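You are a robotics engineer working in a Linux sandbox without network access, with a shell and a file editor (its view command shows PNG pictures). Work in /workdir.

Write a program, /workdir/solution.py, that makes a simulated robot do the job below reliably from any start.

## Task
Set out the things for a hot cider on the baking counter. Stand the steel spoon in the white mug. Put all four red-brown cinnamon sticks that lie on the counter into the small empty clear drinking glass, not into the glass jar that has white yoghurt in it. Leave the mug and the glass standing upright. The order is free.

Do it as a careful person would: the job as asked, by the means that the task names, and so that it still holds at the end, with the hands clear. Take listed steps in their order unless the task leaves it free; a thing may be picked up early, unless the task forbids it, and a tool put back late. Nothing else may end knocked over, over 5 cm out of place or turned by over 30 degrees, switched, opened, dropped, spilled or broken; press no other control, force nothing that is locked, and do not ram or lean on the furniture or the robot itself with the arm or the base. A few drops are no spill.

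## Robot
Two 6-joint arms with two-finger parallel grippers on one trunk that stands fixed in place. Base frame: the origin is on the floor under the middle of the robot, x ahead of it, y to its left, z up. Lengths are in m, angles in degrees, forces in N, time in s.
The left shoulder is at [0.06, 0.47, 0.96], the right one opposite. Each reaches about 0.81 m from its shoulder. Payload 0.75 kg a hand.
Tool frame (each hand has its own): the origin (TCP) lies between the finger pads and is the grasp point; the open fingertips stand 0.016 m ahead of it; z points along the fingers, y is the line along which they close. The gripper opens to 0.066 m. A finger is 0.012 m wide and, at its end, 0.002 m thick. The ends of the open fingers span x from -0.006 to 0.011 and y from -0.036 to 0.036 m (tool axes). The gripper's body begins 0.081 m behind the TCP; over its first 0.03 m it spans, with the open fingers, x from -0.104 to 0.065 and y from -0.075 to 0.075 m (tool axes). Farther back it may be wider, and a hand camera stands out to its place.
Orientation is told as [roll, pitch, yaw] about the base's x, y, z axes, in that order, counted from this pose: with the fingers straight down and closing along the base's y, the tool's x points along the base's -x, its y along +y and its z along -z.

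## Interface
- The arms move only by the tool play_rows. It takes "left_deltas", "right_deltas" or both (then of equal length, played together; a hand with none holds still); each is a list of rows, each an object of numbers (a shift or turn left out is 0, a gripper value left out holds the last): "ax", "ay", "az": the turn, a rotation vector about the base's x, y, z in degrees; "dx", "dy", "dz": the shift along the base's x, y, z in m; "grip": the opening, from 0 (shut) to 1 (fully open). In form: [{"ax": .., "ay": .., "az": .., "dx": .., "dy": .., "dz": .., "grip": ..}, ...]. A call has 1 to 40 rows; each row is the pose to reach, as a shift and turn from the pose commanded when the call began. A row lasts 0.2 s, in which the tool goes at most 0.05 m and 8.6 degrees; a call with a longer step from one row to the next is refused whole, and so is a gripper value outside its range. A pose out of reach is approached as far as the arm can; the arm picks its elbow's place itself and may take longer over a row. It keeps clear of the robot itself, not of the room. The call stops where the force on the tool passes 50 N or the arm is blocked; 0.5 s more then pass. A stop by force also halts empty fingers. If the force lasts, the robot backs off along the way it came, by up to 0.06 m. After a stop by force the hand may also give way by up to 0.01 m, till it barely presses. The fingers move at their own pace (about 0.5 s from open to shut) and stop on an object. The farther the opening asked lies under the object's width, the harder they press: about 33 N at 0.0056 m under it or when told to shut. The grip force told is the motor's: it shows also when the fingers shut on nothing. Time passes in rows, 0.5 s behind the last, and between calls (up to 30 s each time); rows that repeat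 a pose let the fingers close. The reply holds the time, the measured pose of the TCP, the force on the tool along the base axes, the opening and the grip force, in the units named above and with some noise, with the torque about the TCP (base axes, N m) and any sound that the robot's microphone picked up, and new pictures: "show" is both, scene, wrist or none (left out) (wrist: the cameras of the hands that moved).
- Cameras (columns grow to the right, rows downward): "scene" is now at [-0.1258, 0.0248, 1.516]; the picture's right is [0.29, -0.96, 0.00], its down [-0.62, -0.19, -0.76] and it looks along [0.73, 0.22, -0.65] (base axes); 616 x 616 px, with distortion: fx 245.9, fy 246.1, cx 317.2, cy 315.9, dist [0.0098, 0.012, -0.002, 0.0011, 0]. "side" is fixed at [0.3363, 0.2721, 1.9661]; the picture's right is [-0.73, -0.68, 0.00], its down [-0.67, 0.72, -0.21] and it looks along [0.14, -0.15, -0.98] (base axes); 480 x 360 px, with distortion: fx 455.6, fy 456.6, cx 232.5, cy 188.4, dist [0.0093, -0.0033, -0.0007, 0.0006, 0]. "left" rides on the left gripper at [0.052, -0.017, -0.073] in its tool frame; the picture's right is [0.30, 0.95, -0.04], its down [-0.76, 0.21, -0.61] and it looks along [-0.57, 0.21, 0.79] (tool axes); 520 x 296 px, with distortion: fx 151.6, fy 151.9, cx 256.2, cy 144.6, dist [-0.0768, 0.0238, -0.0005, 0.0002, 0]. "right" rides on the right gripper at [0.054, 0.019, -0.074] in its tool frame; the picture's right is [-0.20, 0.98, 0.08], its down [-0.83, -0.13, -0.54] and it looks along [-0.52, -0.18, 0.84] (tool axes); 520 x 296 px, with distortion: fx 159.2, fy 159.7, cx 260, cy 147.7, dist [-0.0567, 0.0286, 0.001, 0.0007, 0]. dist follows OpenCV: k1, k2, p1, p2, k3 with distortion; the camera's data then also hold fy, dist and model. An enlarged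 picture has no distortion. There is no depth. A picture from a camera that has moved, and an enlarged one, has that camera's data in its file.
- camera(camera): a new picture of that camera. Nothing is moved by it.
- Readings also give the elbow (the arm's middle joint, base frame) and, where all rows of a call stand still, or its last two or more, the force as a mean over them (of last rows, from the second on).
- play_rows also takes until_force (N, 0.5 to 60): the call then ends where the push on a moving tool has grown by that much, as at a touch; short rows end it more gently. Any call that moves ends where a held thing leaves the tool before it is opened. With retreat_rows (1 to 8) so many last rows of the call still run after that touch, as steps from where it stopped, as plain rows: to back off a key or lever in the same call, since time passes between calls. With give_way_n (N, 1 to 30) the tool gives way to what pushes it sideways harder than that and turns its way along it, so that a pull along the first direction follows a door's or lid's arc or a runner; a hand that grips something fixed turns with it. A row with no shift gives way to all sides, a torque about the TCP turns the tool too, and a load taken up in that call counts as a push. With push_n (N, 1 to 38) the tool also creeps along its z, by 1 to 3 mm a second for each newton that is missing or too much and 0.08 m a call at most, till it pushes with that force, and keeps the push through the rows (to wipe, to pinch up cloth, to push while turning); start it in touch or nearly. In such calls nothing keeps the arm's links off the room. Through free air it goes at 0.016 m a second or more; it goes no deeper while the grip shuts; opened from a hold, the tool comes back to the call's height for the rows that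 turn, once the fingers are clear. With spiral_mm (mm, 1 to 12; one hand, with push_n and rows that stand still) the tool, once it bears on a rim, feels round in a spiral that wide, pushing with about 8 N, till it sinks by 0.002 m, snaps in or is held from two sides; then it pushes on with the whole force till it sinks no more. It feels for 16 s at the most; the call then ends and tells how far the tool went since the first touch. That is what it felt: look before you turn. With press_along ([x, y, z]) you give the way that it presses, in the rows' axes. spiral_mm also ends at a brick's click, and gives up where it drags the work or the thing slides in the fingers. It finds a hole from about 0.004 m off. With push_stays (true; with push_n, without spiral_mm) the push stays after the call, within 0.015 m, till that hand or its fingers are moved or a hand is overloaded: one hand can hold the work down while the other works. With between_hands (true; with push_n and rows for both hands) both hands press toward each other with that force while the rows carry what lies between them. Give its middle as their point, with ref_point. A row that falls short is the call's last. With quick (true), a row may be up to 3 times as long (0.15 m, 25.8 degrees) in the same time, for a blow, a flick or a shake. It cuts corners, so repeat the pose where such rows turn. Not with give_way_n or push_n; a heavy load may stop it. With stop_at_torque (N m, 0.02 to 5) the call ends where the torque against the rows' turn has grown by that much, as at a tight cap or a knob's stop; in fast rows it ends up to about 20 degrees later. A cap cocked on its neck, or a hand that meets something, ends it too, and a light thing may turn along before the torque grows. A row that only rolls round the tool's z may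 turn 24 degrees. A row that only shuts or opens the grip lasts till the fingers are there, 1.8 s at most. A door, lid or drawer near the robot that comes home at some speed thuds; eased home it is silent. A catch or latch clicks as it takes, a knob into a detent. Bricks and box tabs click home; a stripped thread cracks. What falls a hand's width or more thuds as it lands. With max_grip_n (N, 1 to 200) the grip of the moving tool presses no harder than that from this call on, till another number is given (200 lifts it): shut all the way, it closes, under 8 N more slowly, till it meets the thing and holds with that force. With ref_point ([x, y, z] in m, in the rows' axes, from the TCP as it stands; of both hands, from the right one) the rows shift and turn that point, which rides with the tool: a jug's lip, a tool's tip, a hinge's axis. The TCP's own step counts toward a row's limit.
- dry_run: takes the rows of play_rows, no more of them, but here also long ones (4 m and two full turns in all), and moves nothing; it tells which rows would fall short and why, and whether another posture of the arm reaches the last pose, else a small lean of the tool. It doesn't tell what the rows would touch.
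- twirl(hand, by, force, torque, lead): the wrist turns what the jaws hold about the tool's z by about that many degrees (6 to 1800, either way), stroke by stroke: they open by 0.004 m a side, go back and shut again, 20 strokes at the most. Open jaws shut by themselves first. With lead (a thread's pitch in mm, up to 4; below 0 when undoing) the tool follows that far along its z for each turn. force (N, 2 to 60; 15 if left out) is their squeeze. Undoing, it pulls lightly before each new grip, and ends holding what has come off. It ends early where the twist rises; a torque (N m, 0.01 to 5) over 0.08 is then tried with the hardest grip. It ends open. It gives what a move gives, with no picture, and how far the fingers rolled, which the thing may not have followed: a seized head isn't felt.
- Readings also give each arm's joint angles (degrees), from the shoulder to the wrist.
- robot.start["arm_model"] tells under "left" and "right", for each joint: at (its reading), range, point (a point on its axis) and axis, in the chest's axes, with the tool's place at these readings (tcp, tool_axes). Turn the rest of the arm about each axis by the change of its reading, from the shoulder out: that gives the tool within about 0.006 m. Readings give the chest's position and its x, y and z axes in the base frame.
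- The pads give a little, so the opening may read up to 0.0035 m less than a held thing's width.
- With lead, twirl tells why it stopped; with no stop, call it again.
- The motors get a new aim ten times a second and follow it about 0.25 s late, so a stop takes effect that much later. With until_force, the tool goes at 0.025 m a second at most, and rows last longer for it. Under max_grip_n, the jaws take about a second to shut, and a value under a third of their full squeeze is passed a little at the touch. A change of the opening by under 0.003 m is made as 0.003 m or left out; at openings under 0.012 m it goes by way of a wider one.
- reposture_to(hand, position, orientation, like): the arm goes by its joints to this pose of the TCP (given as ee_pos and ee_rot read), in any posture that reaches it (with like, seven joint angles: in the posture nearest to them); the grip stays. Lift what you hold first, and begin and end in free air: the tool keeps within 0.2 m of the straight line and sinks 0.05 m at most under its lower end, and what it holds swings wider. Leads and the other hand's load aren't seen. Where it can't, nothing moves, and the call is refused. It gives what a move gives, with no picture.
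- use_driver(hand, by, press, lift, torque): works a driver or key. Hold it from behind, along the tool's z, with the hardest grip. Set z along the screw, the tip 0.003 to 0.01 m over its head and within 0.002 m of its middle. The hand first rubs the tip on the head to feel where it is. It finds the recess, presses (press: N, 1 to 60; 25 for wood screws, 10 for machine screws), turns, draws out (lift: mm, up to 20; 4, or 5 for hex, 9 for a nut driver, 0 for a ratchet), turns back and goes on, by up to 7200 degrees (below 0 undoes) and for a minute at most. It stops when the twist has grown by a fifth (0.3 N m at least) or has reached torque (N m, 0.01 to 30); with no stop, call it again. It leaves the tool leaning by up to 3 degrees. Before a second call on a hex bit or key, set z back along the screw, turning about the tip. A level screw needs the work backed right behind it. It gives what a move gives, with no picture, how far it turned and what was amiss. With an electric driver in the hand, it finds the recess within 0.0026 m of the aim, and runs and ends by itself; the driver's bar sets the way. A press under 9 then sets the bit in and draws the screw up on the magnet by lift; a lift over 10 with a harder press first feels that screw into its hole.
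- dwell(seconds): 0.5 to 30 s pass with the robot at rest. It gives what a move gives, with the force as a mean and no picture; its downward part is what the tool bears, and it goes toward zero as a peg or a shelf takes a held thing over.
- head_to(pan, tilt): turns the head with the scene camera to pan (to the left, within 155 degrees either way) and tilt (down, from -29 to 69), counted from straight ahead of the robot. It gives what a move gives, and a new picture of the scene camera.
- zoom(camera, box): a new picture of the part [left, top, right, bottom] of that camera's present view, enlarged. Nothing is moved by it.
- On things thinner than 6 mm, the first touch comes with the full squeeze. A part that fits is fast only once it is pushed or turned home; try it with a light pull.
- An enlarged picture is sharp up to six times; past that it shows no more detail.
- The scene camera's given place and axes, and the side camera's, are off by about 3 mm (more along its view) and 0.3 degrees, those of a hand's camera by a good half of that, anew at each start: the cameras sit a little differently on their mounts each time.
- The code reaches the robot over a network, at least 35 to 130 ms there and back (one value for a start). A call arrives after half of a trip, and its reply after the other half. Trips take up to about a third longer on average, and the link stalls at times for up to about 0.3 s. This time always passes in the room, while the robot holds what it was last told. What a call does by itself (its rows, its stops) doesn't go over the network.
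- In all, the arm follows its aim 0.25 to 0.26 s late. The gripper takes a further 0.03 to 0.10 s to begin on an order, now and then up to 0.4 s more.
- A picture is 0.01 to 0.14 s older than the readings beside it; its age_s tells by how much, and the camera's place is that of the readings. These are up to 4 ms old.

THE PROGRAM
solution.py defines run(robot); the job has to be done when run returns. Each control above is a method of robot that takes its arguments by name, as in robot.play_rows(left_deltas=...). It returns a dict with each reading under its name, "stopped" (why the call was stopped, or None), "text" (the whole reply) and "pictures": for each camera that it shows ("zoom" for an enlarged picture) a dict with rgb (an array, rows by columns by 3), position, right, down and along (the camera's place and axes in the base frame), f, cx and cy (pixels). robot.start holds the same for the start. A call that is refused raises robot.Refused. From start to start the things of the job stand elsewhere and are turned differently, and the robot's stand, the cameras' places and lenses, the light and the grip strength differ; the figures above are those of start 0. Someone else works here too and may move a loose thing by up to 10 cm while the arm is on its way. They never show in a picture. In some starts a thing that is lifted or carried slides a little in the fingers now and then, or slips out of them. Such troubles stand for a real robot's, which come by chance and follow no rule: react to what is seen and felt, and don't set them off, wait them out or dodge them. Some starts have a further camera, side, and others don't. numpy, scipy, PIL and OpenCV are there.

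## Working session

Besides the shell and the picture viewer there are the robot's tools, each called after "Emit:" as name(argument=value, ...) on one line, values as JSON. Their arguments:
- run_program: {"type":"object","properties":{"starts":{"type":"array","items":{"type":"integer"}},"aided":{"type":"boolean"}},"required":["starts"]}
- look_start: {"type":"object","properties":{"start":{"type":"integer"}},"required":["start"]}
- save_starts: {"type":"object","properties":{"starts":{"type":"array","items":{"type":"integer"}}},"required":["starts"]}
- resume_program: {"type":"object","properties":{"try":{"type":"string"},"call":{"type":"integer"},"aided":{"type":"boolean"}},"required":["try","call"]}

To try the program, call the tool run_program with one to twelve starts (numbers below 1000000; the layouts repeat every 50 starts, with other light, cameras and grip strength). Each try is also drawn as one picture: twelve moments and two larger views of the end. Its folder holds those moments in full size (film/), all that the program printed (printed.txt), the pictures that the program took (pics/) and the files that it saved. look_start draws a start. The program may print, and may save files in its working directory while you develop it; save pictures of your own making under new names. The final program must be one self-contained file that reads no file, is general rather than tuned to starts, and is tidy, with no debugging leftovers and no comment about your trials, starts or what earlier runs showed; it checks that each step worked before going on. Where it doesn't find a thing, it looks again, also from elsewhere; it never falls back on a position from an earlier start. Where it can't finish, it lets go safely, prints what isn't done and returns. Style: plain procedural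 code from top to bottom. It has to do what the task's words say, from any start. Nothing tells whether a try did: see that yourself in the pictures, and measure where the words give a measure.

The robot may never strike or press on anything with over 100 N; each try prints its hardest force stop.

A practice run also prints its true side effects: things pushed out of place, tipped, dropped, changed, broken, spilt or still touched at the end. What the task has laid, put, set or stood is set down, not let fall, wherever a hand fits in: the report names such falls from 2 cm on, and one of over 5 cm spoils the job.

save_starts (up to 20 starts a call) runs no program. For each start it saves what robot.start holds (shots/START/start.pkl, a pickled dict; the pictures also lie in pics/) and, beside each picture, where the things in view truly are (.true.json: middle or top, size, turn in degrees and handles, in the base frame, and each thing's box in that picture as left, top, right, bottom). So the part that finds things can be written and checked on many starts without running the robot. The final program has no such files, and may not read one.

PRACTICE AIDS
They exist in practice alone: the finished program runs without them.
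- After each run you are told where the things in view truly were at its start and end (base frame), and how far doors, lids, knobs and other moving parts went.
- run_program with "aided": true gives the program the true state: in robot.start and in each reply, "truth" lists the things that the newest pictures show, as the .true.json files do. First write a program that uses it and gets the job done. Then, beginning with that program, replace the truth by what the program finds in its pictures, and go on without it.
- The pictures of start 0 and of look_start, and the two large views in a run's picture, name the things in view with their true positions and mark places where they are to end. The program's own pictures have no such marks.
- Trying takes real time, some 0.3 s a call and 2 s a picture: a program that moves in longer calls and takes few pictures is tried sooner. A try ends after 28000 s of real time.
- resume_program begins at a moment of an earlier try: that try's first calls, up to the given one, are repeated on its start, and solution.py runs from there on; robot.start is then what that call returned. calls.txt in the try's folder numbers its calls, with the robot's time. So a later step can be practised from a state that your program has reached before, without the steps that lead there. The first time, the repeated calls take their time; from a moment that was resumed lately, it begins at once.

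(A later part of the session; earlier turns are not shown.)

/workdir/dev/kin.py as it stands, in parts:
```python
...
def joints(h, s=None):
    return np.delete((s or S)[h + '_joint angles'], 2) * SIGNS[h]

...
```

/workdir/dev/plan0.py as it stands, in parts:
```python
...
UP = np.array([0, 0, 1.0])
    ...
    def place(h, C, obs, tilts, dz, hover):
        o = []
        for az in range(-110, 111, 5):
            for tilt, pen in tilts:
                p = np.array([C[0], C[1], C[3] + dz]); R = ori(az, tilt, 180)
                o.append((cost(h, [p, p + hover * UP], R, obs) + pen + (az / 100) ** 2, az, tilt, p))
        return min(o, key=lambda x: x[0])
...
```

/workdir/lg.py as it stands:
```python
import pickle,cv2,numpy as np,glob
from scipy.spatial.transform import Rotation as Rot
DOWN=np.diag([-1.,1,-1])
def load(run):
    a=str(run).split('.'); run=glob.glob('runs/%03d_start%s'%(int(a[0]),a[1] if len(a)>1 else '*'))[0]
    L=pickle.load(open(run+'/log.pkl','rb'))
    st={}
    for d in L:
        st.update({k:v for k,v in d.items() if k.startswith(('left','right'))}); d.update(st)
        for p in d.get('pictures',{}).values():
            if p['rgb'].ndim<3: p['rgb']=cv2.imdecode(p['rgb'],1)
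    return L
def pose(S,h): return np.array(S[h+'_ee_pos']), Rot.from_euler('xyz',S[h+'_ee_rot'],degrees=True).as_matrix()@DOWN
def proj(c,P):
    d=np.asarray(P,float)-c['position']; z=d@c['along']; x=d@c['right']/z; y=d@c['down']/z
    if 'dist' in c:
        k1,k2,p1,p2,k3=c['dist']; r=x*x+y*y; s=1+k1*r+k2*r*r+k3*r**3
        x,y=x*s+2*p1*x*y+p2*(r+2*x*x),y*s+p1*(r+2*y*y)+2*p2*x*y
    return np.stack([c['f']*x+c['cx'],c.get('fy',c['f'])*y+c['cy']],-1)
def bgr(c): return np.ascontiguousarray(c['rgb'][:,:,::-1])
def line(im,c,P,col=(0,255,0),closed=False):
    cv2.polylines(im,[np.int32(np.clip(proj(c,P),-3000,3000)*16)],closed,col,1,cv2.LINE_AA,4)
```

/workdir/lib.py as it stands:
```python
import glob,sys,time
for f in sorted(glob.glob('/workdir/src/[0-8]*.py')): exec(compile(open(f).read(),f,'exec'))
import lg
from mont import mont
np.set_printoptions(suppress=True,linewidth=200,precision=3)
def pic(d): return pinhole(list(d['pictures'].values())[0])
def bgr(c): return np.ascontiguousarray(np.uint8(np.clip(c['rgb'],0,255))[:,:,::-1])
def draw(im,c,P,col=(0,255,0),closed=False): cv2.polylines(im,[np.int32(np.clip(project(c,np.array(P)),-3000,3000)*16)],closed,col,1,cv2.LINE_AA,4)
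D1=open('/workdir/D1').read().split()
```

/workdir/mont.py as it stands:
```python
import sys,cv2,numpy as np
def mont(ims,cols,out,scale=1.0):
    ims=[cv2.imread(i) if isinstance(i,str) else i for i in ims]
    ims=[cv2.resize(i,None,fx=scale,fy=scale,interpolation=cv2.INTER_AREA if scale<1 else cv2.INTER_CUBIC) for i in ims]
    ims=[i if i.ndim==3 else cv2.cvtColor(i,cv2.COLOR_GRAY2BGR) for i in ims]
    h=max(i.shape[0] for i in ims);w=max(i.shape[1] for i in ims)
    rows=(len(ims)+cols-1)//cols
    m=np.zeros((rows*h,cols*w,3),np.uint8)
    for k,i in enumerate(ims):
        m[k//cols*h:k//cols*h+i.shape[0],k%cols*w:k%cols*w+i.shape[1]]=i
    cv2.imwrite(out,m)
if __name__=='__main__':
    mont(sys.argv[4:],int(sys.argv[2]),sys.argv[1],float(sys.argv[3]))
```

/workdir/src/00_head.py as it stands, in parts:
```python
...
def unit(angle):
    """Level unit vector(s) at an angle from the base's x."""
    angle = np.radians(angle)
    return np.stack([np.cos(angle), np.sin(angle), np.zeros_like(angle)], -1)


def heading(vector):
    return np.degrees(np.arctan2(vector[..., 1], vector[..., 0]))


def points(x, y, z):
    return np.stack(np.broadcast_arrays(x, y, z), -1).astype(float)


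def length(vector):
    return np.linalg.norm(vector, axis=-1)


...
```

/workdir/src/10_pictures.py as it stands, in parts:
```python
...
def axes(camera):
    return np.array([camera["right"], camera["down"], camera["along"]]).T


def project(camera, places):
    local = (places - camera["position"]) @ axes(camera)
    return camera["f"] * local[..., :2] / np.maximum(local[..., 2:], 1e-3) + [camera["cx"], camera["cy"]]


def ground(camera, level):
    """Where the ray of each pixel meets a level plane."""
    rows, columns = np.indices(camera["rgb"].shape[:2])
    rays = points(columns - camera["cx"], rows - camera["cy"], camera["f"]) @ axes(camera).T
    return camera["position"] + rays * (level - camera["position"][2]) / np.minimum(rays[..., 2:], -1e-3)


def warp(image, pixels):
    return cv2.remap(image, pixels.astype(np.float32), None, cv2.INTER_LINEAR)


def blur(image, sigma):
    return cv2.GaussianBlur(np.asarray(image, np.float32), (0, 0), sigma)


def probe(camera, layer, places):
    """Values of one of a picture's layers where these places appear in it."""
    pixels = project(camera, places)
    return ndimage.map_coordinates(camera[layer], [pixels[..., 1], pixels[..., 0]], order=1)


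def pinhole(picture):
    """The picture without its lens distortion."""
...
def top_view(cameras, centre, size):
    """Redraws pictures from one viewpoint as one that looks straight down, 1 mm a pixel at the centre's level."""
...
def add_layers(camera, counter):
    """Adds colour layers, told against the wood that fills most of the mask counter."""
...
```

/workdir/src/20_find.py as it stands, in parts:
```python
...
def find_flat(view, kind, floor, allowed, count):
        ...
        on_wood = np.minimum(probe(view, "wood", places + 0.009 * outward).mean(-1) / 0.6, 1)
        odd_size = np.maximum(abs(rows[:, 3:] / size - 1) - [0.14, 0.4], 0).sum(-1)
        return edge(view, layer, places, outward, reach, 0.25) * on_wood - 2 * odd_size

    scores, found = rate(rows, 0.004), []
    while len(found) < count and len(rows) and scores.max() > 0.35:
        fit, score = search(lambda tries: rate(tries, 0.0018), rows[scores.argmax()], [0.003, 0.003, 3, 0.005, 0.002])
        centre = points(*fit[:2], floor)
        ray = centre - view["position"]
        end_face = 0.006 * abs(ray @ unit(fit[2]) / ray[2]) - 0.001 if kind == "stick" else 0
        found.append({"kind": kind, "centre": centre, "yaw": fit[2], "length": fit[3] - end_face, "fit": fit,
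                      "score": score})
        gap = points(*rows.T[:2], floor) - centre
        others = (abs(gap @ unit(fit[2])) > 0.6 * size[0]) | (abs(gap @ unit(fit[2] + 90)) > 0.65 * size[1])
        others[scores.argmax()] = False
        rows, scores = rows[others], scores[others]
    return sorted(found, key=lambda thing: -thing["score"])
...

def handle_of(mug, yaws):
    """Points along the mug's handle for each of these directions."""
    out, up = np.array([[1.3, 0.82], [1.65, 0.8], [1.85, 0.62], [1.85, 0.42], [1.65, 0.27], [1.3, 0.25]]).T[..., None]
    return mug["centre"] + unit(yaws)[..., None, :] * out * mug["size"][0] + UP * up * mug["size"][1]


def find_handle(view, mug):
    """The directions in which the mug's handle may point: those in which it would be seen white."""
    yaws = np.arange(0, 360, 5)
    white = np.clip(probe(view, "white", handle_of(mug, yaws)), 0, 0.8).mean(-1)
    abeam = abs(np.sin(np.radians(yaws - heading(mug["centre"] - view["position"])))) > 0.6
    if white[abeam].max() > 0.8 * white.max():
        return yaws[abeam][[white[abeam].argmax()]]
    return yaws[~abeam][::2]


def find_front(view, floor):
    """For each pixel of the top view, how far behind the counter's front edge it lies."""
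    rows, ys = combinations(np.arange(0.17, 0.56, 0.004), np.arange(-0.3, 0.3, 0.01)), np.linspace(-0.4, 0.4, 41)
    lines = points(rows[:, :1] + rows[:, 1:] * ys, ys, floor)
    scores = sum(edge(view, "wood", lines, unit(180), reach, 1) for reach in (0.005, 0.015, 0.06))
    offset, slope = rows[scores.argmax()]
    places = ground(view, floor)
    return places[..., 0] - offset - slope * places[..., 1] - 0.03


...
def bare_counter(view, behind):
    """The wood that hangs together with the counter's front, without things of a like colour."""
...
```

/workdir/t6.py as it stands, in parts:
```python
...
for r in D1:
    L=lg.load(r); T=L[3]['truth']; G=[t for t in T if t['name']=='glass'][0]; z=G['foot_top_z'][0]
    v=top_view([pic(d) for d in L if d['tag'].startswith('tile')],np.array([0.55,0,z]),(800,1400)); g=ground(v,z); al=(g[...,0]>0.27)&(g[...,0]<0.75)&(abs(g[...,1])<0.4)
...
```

View /workdir/v/m1.png

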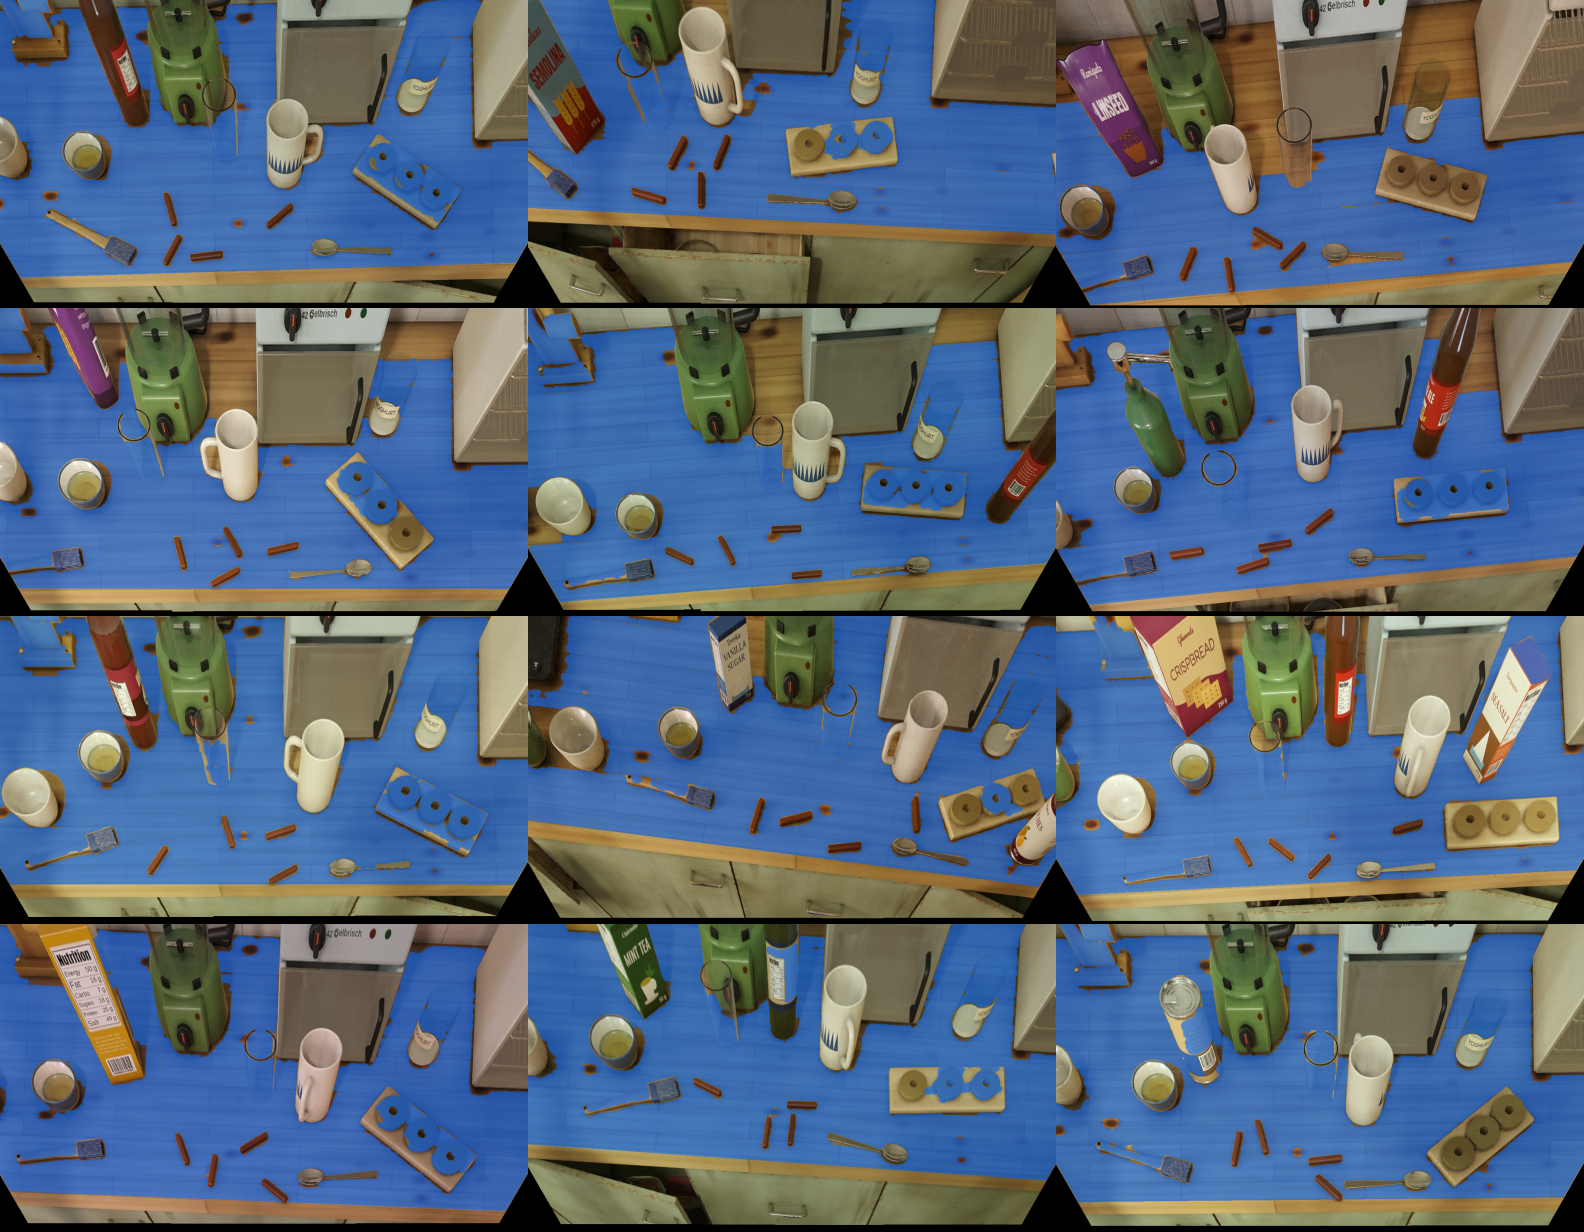

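```bash
cd /workdir && python3 - <<'E'
s=open('src/20_find.py').read()
old=s[s.index('def handle_of'):s.index('def find_front')]
new='''def find_handle(view, mug):
    """Where the mug's handle may be: the directions in which no wood shows through its place."""
    out, up = np.array([[1.3, 0.82], [1.65, 0.8], [1.85, 0.62], [1.85, 0.42], [1.65, 0.27], [1.3, 0.25]]).T[..., None]
    handles = mug["centre"] + unit(np.arange(0, 360, 6))[:, None] * out * mug["size"][0] + UP * up * mug["size"][1]
    return handles[probe(view, "wood", handles).mean(-1) < 0.3, 1]


'''
open('src/20_find.py','w').write(s.replace(old,new))
E
cat > src/30_arms.py <<'E'


# ---------------------------------------------------------------- the arms

HANDS = ("left", "right")
SHOULDERS = {"left": np.array([0.06, 0.47, 0.96]), "right": np.array([0.06, -0.47, 0.96])}
UPPER_ARM, UPPER_ARM_BEND, FOREARM = np.hypot(0.06, 0.3), np.degrees(np.arctan2(0.06, 0.3)), 0.3
WRIST_TO_TIP, TCP_TO_TIP, FULL_OPENING = 0.216, 0.016, 0.066
JOINT_LIMITS = np.array([[-150, -95, 26, -165, 14, -170], [150, 67, 170, 165, 123, 170]])
EASY_JOINTS = np.array([[-100, -70, 50, -120, 30, -158], [100, 55, 155, 120, 110, 158]])


def about(axis, angle):
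    """Rotation matrices about the y (1) or z (2) axis."""
    a, b, angle = (axis + 1) % 3, (axis + 2) % 3, np.radians(angle)
    turn = np.zeros(np.shape(angle) + (3, 3))
    turn[..., axis, axis] = 1
    turn[..., a, a] = turn[..., b, b] = np.cos(angle)
    turn[..., b, a], turn[..., a, b] = np.sin(angle), -np.sin(angle)
    return turn


def tool_turn(bearing, tilt, roll):
    """Tool axes with the fingers raised by tilt from straight down toward a bearing; at roll 0 the camera is below."""
    return about(2, bearing) @ about(1, 180 - tilt) @ about(2, roll)


def forward(hand, joints):
    """Fingertip, tool axes and elbow of the ideal arm."""
    waist, shoulder, elbow, twist, bend, roll = np.moveaxis(joints, -1, 0)
    elbow_place = SHOULDERS[hand] + UPPER_ARM * (about(2, waist) @ about(1, shoulder + UPPER_ARM_BEND))[..., 2]
    forearm = about(2, waist) @ about(1, shoulder + elbow)
    turn = forearm @ about(2, twist) @ about(1, bend) @ about(2, roll)
    return elbow_place + FOREARM * forearm[..., 2] + WRIST_TO_TIP * turn[..., 2], turn, elbow_place


def inverse(hand, tip, turn):
    """Joints of the ideal arm; a pose out of reach gives a stretched elbow, which is beyond JOINT_LIMITS."""
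    wrist = tip - WRIST_TO_TIP * turn[..., 2] - SHOULDERS[hand]
    fold = np.arccos(np.clip((length(wrist) ** 2 - UPPER_ARM ** 2 - FOREARM ** 2) / (2 * UPPER_ARM * FOREARM), -1, 1))
    lean = np.arccos(wrist[..., 2] / length(wrist)) - np.arctan2(FOREARM * np.sin(fold), UPPER_ARM + FOREARM * np.cos(fold))
    rest = np.swapaxes(about(2, heading(wrist)) @ about(1, np.degrees(lean + fold)), -1, -2) @ turn
    return np.stack([heading(wrist), np.degrees(lean) - UPPER_ARM_BEND, np.degrees(fold) + UPPER_ARM_BEND,
                     heading(rest[..., 2]), np.degrees(np.arccos(np.clip(rest[..., 2, 2], -1, 1))),
                     heading(rest[..., 2, :] * [-1, 1, 1])], -1)


def strain(joints):
    """Cost of a posture: none well within the joints' ranges, infinite beyond them."""
    near = np.maximum((joints[..., None, :] - EASY_JOINTS) / (JOINT_LIMITS - EASY_JOINTS), 0).max(-2)
    return np.where(near.max(-1) > 1, np.inf, (near ** 2) @ [1, 1, 3, 1, 2, 1])


def motor_aim(hand, joints, ways):
    """What the soft joints must be told to come to rest at joints against gravity and friction."""
    tip, turn, elbow = forward(hand, joints + np.vstack([np.zeros(6), 0.01 * np.eye(6)]))
    energy = 9.81 * (elbow + 1.2 * (tip - WRIST_TO_TIP * turn[..., 2]) + 0.064 * turn[..., 2])[:, 2]
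    torque = (energy[0] - energy[1:]) / np.radians(0.01)
    friction = [0.14, 0.51, 0.33, 0.12, 0.26, 0.17] + abs(torque) * [0, 0.09, 0.05, 0, 0, 0]
    return joints - torque * [0, 0.17, 0.14, 0.8, 0.5, 0] + ways * friction


# ---------------------------------------------------------------- where the hands truly are

# All places are told in a map that the scene camera draws on a plane at the height FLOOR. What lies between that map
# and the arms' readings is unknown at the start and is learned from the hand cameras and by touch. Per hand: six joint
# offsets and a shift of the tool. For both: a shift and a turn of the map, and how much higher the counter truly is.
FLOOR = 0.9
DOUBTS = [1.2, 0.15, 0.15, 2.2, 1.4, 2.5, 0.0025, 0.0025, 0.0025] * 2 + [0.0035] * 3 + [0.55] * 3 + [0.012]
ERRORS = {"mean": np.zeros(len(DOUBTS)), "cover": np.diag(np.square(DOUBTS))}
NOW = {}


def error_parts(hand, errors):
    own = errors[9 * HANDS.index(hand):][:9]
    depth = NOW["eye"][2] - FLOOR
    return own[:6], own[6:], errors[18:21], Rot.from_rotvec(errors[21:24], degrees=True).as_matrix(), depth / (depth - errors[24])


def pose_of(hand, joints, errors=None):
    """Fingertip and tool axes in the map when the arm reads these joints."""
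    offsets, tool_shift, shift, twist, scale = error_parts(hand, ERRORS["mean"] if errors is None else errors)
    tip, turn, _ = forward(hand, joints + offsets)
    return NOW["eye"] + scale * (tip + turn @ tool_shift + shift - NOW["eye"]) @ twist.T, twist @ turn


def joints_for(hand, tip, turn):
    """The joint readings that bring the fingertips to a pose in the map."""
    offsets, tool_shift, shift, twist, scale = error_parts(hand, ERRORS["mean"])
    turn = twist.T @ turn
    return inverse(hand, NOW["eye"] + (tip - NOW["eye"]) @ twist / scale - shift - turn @ tool_shift, turn) - offsets


def read_pose(hand):
    turn = Rot.from_euler("xyz", NOW[hand + "_ee_rot"], degrees=True).as_matrix() @ tool_turn(0, 0, 0)
    return NOW[hand + "_ee_pos"] + TCP_TO_TIP * turn[:, 2], turn


def joints_now(hand):
    return inverse(hand, *read_pose(hand))


def pose_now(hand):
    return pose_of(hand, joints_now(hand))


def error_effects(hand):
    """How each unknown shifts and turns the hand's present pose."""
    (tip, turn), joints, columns = pose_now(hand), joints_now(hand), []
    for step in np.diag(DOUBTS) * 0.01:
        new_tip, new_turn = pose_of(hand, joints, ERRORS["mean"] + step)
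        columns.append(np.r_[new_tip - tip, Rot.from_matrix(new_turn @ turn.T).as_rotvec()] / step.sum())
    return np.array(columns).T


def learn(effects, surprise, noise):
    """One step of a Kalman filter; a measurement that is too unlikely is left out."""
    spread = np.linalg.inv(effects @ ERRORS["cover"] @ effects.T + noise)
    if surprise @ spread @ surprise > 12 + 4 * len(surprise):
        return False
    gain = ERRORS["cover"] @ effects.T @ spread
    ERRORS.update(mean=ERRORS["mean"] + gain @ surprise, cover=ERRORS["cover"] - gain @ effects @ ERRORS["cover"])
    return True


def moved(camera, pivot, change):
    """The camera shifted by change[:3] and turned by the rotation vector change[3:] about a pivot."""
    turn = Rot.from_rotvec(change[3:]).as_matrix()
    right, down, along = (turn @ axes(camera)).T
    return dict(camera, position=pivot + change[:3] + turn @ (camera["position"] - pivot), right=right, down=down, along=along)


def in_map(hand, camera):
    """A hand camera's picture with the camera put where it truly is."""
    (read_tip, read_turn), (tip, turn) = read_pose(hand), pose_now(hand)
    return moved(camera, read_tip, np.r_[tip - read_tip, Rot.from_matrix(turn @ read_turn.T).as_rotvec()])


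def grain(light, mask):
    """The wood's pattern within a mask, freed of shading and contrast."""
    def mean(image, sigma):
        return blur(image * mask, sigma) / (blur(mask, sigma) + 1e-4)

    detail = mean(light, 1.1) - mean(light, 3.3)
    return detail / np.sqrt(mean(detail ** 2, 5.5) + 1e-4)


def coarse_pair(camera, scene, factor):
    """A hand camera's picture shrunk by a factor, and the map of the bare counter blurred to go with it."""
    small = dict(camera, rgb=cv2.resize(camera["rgb"], None, fx=1 / factor, fy=1 / factor, interpolation=cv2.INTER_AREA),
                 f=camera["f"] / factor, cx=(camera["cx"] + 0.5) / factor - 0.5, cy=(camera["cy"] + 0.5) / factor - 0.5)
    view = scene["view"]
    add_layers(small, probe(view, "bare", ground(small, FLOOR)) > 0.5)
    small.update(wood=cv2.erode(small["wood"], np.ones((3, 3))) > 0, light=np.log(small["rgb"][..., 1] + np.float32(4)))
    light = blur(np.log(view["rgb"][..., 1] + 4) * view["bare"], 0.6 * factor) / (blur(view["bare"], 0.6 * factor) + 1e-4)
    return small, dict(view, light=np.dstack([light, view["bare"]]))


def both_grains(camera, view):
    """The grain as the camera sees it and as the map foretells it, where both show wood."""
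    places = ground(camera, FLOOR)
    foretold = warp(view["light"], project(view, places))
    mask = camera["wood"] & (foretold[..., 1] > 0.99)
    return grain(camera["light"], mask), grain(foretold[..., 0], mask), ndimage.binary_erosion(mask), places


def match_grain(small, view, pivot, change, stiffness):
    """Refines a change of the camera's pose till the grains agree. Returns their likeness, the change and its weight."""
    for _ in range(10):
        camera = moved(small, pivot, change)
        seen, foretold, mask, places = both_grains(camera, view)
        if mask.mean() < 0.03:
            return 0, change, stiffness
        down, right = (slope[mask] for slope in np.gradient((seen + foretold) / 2))
        x, y, depth = ((places[mask] - camera["position"]) @ axes(camera)).T
        pull = (points(right, down, -(right * x + down * y) / depth) * camera["f"] / depth[:, None]) @ axes(camera).T
        effects = np.hstack([pull, np.cross(places[mask] - pivot - change[:3], pull)])
        misfit = (seen - foretold)[mask]
        weights = 0.28 / (1 + (misfit / 0.6) ** 2)
        weight = effects.T @ (effects * weights[:, None]) + stiffness
        change = change + 1.3 * np.linalg.solve(weight, effects.T @ (weights * misfit) - stiffness @ change)
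    return np.corrcoef(seen[mask], foretold[mask])[0, 1], change, weight


def locate_hand(hand, picture, scene):
    """Learns where the hand is by matching the wood grain in its camera's picture with the map."""
    camera, pivot, effects = in_map(hand, picture), pose_now(hand)[0], error_effects(hand)
    noise = np.diag(np.square([0.0017] * 3 + [0.007] * 3))
    doubt = 1.5 * (effects @ ERRORS["cover"] @ effects.T + 2 * noise)
    unsure = np.trace(doubt[3:, 3:]) > np.radians(3) ** 2
    small, view = coarse_pair(camera, scene, 4)
    guesses, likeness = RANDOM.multivariate_normal(np.zeros(6), doubt, 400 if unsure else 20), []
    for guess in guesses:
        seen, foretold, mask, _ = both_grains(moved(small, pivot, guess), view)
        likeness.append((seen * foretold)[mask].sum())
    stiffness = np.linalg.inv(2 * doubt)
    best = max((match_grain(small, view, pivot, guess, stiffness)
                for guess in guesses[np.argsort(likeness)[-10 if unsure else -2:]]), key=lambda match: match[0])
    for factor in (2, 1):
        best = match_grain(*coarse_pair(camera, scene, factor), pivot, best[1], stiffness)
    return best[0] > 0.5 and learn(effects, best[1], noise + 4 * np.linalg.inv(best[2]))
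E
cat > t10.py <<'E'
from lib import *; import lib,pickle
old=lib.match_grain; last=[]
def mg(*a): r=old(*a); last[:]=r; return r
lib.match_grain=mg
for r in sys.argv[1:] or D1:
    L=lg.load(r); T=L[3]['truth']; z=[t for t in T if t['name']=='glass'][0]['foot_top_z'][0]
    v=top_view([pic(d) for d in L if d['tag'].startswith('tile')],np.array([0.55,0,FLOOR]),(800,1400)); g=ground(v,FLOOR); al=(g[...,0]>0.27)&(g[...,0]<0.8)
    add_layers(v,al); v['bare']=np.float32(bare_counter(v,find_front(v,FLOOR)))
    NOW['eye']=v['position']; ERRORS.update(mean=np.zeros(25),cover=np.diag(np.square(DOUBTS))); o=[]; t0=time.time()
    for d in L:
        for h in HANDS:
            if h in d['pictures']:
                NOW.update(d); ok=locate_hand(h,pinhole(d['pictures'][h]),{'view':v})
                o.append('%s%s %.2f %.0f/%.1f%s'%(h[0],d['tag'].replace('stick_','').replace('spoon_','S').replace('hand_','h').replace('put_','p')[:5],last[0],length(last[1][:3])*1000,np.degrees(length(last[1][3:])),'' if ok else ' X'))
    print(r,' | '.join(o),'z %.1f vs %.1f'%(ERRORS['mean'][24]*1000,(z-0.9)*1000),'%.1fs'%((time.time()-t0)/len(o)))
E
python3 t10.py
```

```text
4 lstart 0.83 11/5.3 | rstart 0.86 7/2.8 | lh70 0.83 5/1.0 | lh22 0.64 4/0.7 | lh70 0.83 3/0.2 | lh22 0.79 1/0.1 | lp90 0.75 5/0.4 | lp45 0.76 2/0.4 | rSh70 0.72 6/0.6 | rSh22 0.65 3/0.6 | rSp120 0.58 5/0.6 | rSp30 0.61 2/0.3 z 2.3 vs 2.0 0.5s
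5.0 lstart 0.69 21/1.7 | rstart 0.89 13/3.0 | lh70 0.78 9/1.4 | lh22 0.74 1/0.3 | lh70 0.66 4/0.4 | lh22 0.58 2/0.4 | lp90 0.71 2/0.7 | lp45 0.65 1/0.7 z 3.7 vs 3.0 0.6s
5.1 lstart 0.84 5/6.1 | rstart 0.93 11/1.7 | lh70 0.73 6/1.2 | lh22 0.69 3/0.5 | lh70 0.79 5/0.4 | lh22 0.72 1/0.6 | lp90 0.73 8/0.2 | lp45 0.72 2/0.4 z 7.5 vs 9.0 0.5s
5.3 lstart 0.83 11/1.4 | rstart 0.94 5/3.5 | lh70 0.82 9/1.2 | lh22 0.71 3/0.6 | lh70 0.86 1/0.2 | lh22 0.75 1/0.4 | lp90 0.74 6/0.4 | lp45 0.75 2/0.4 | rSh70 0.88 3/0.5 | rSh22 0.83 0/0.3 | rSp120 0.76 5/0.5 | rSp30 0.84 2/0.3 z -0.2 vs -1.0 0.5s
5.6 lstart 0.84 4/1.6 | rstart 0.91 12/2.8 | lh70 0.76 7/0.9 | lh22 0.71 4/0.3 | lh70 0.83 3/0.2 | lh22 0.64 2/0.4 | lp90 0.81 4/0.3 | lp45 0.78 2/0.4 | rSh70 0.78 5/0.3 | rSh22 0.70 2/0.3 | rSp120 0.74 9/1.3 | rSp30 0.78 1/0.7 z 5.7 vs 2.0 0.5s
5.8 lstart 0.80 6/4.8 | rstart 0.86 16/3.1 | lh70 0.82 5/0.9 | lh22 0.79 1/0.4 | lh70 0.78 1/0.3 | lh22 0.78 1/0.2 | lp90 0.77 1/0.3 | lp45 0.74 0/0.3 | rSh70 0.67 10/0.8 | rSh22 0.60 6/0.8 | rSp120 0.73 4/1.4 | rSp30 0.72 5/0.5 z 8.6 vs 6.0 0.5s
5.9 lstart 0.82 7/2.0 | rstart 0.87 7/1.2 | lh70 0.75 10/0.9 | lh22 0.66 2/0.4 | lh70 0.75 5/0.7 | lh22 0.60 3/0.7 | lp90 0.69 1/0.5 | lp45 0.69 2/0.3 | rSh70 0.66 9/0.8 | rSh22 0.59 2/0.3 | rSp120 0.69 4/0.3 | rSp30 0.67 1/0.3 z -5.1 vs -7.0 0.5s
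5.10 lstart 0.84 12/1.4 | rstart 0.87 5/3.5 | rh70 0.78 10/0.9 | rh22 0.67 5/0.2 | rh70 0.82 1/0.3 | rh22 0.70 3/0.7 | rp90 0.82 5/0.3 | rp45 0.78 1/0.3 | rSh70 0.81 3/0.4 | rSh22 0.71 2/0.4 | rSp120 0.76 2/0.3 | rSp30 0.63 1/0.3 z -2.5 vs -2.0 0.5s
5.11 lstart 0.82 15/1.5 | rstart 0.88 8/2.3 | lh70 0.79 5/0.4 | lh22 0.68 4/0.6 | lh70 0.76 4/0.8 | lh22 0.70 1/0.6 | lp90 0.78 3/0.5 | lp45 0.77 1/0.4 | rSh70 0.86 6/0.5 | rSh22 0.79 1/0.4 | rSp120 0.70 9/0.6 | rSp30 0.57 2/0.2 z 8.9 vs 8.0 0.5s
5.13 lstart 0.83 10/4.7 | rstart 0.82 14/7.5 | lh70 0.78 6/1.5 | lh22 0.57 2/0.8 | lh70 0.87 4/0.5 | lh22 0.80 2/0.1 | lp90 0.81 4/0.6 | lp45 0.82 2/0.4 | rSh70 0.78 8/1.2 | rSh22 0.76 4/0.5 | rSp120 0.53 4/0.7 | rSp30 0.55 5/0.6 z -4.9 vs -10.0 0.5s
5.14 lstart 0.75 5/2.5 | rstart 0.85 12/4.6 | lh70 0.78 4/0.5 | lh22 0.67 3/0.2 | lh70 0.75 1/0.1 | lh22 0.67 1/0.1 | lp90 0.72 5/0.7 | lp45 0.69 0/0.6 | rSh70 0.72 11/0.5 | rSh22 0.62 2/0.2 | rSp120 0.70 4/0.7 | rSp30 0.48 3/0.9 X z -2.8 vs -4.0 0.5s
5.16 lstart 0.88 4/4.1 | rstart 0.85 8/4.5 | lh70 0.81 4/1.2 | lh22 0.62 4/0.8 | lh70 0.83 3/0.2 | lh22 0.68 3/0.8 | lp90 0.77 2/0.4 | lp45 0.71 3/0.2 | rSh70 0.88 3/0.6 | rSh22 0.77 1/0.1 | rSp120 0.77 5/0.5 | rSp30 0.71 2/0.4 z 2.7 vs 2.0 0.5s
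5.17 lstart 0.84 4/1.2 | rstart 0.81 4/1.0 | lh70 0.87 6/0.5 | lh22 0.81 1/0.4 | lh70 0.89 3/0.7 | lh22 0.81 1/0.9 | lp90 0.75 1/0.2 | lp45 0.72 0/0.2 | rSh70 0.73 1/0.9 | rSh22 0.69 1/0.6 | rSp120 0.77 4/0.2 | rSp30 0.82 1/0.1 z 4.1 vs 6.0 0.5s
```

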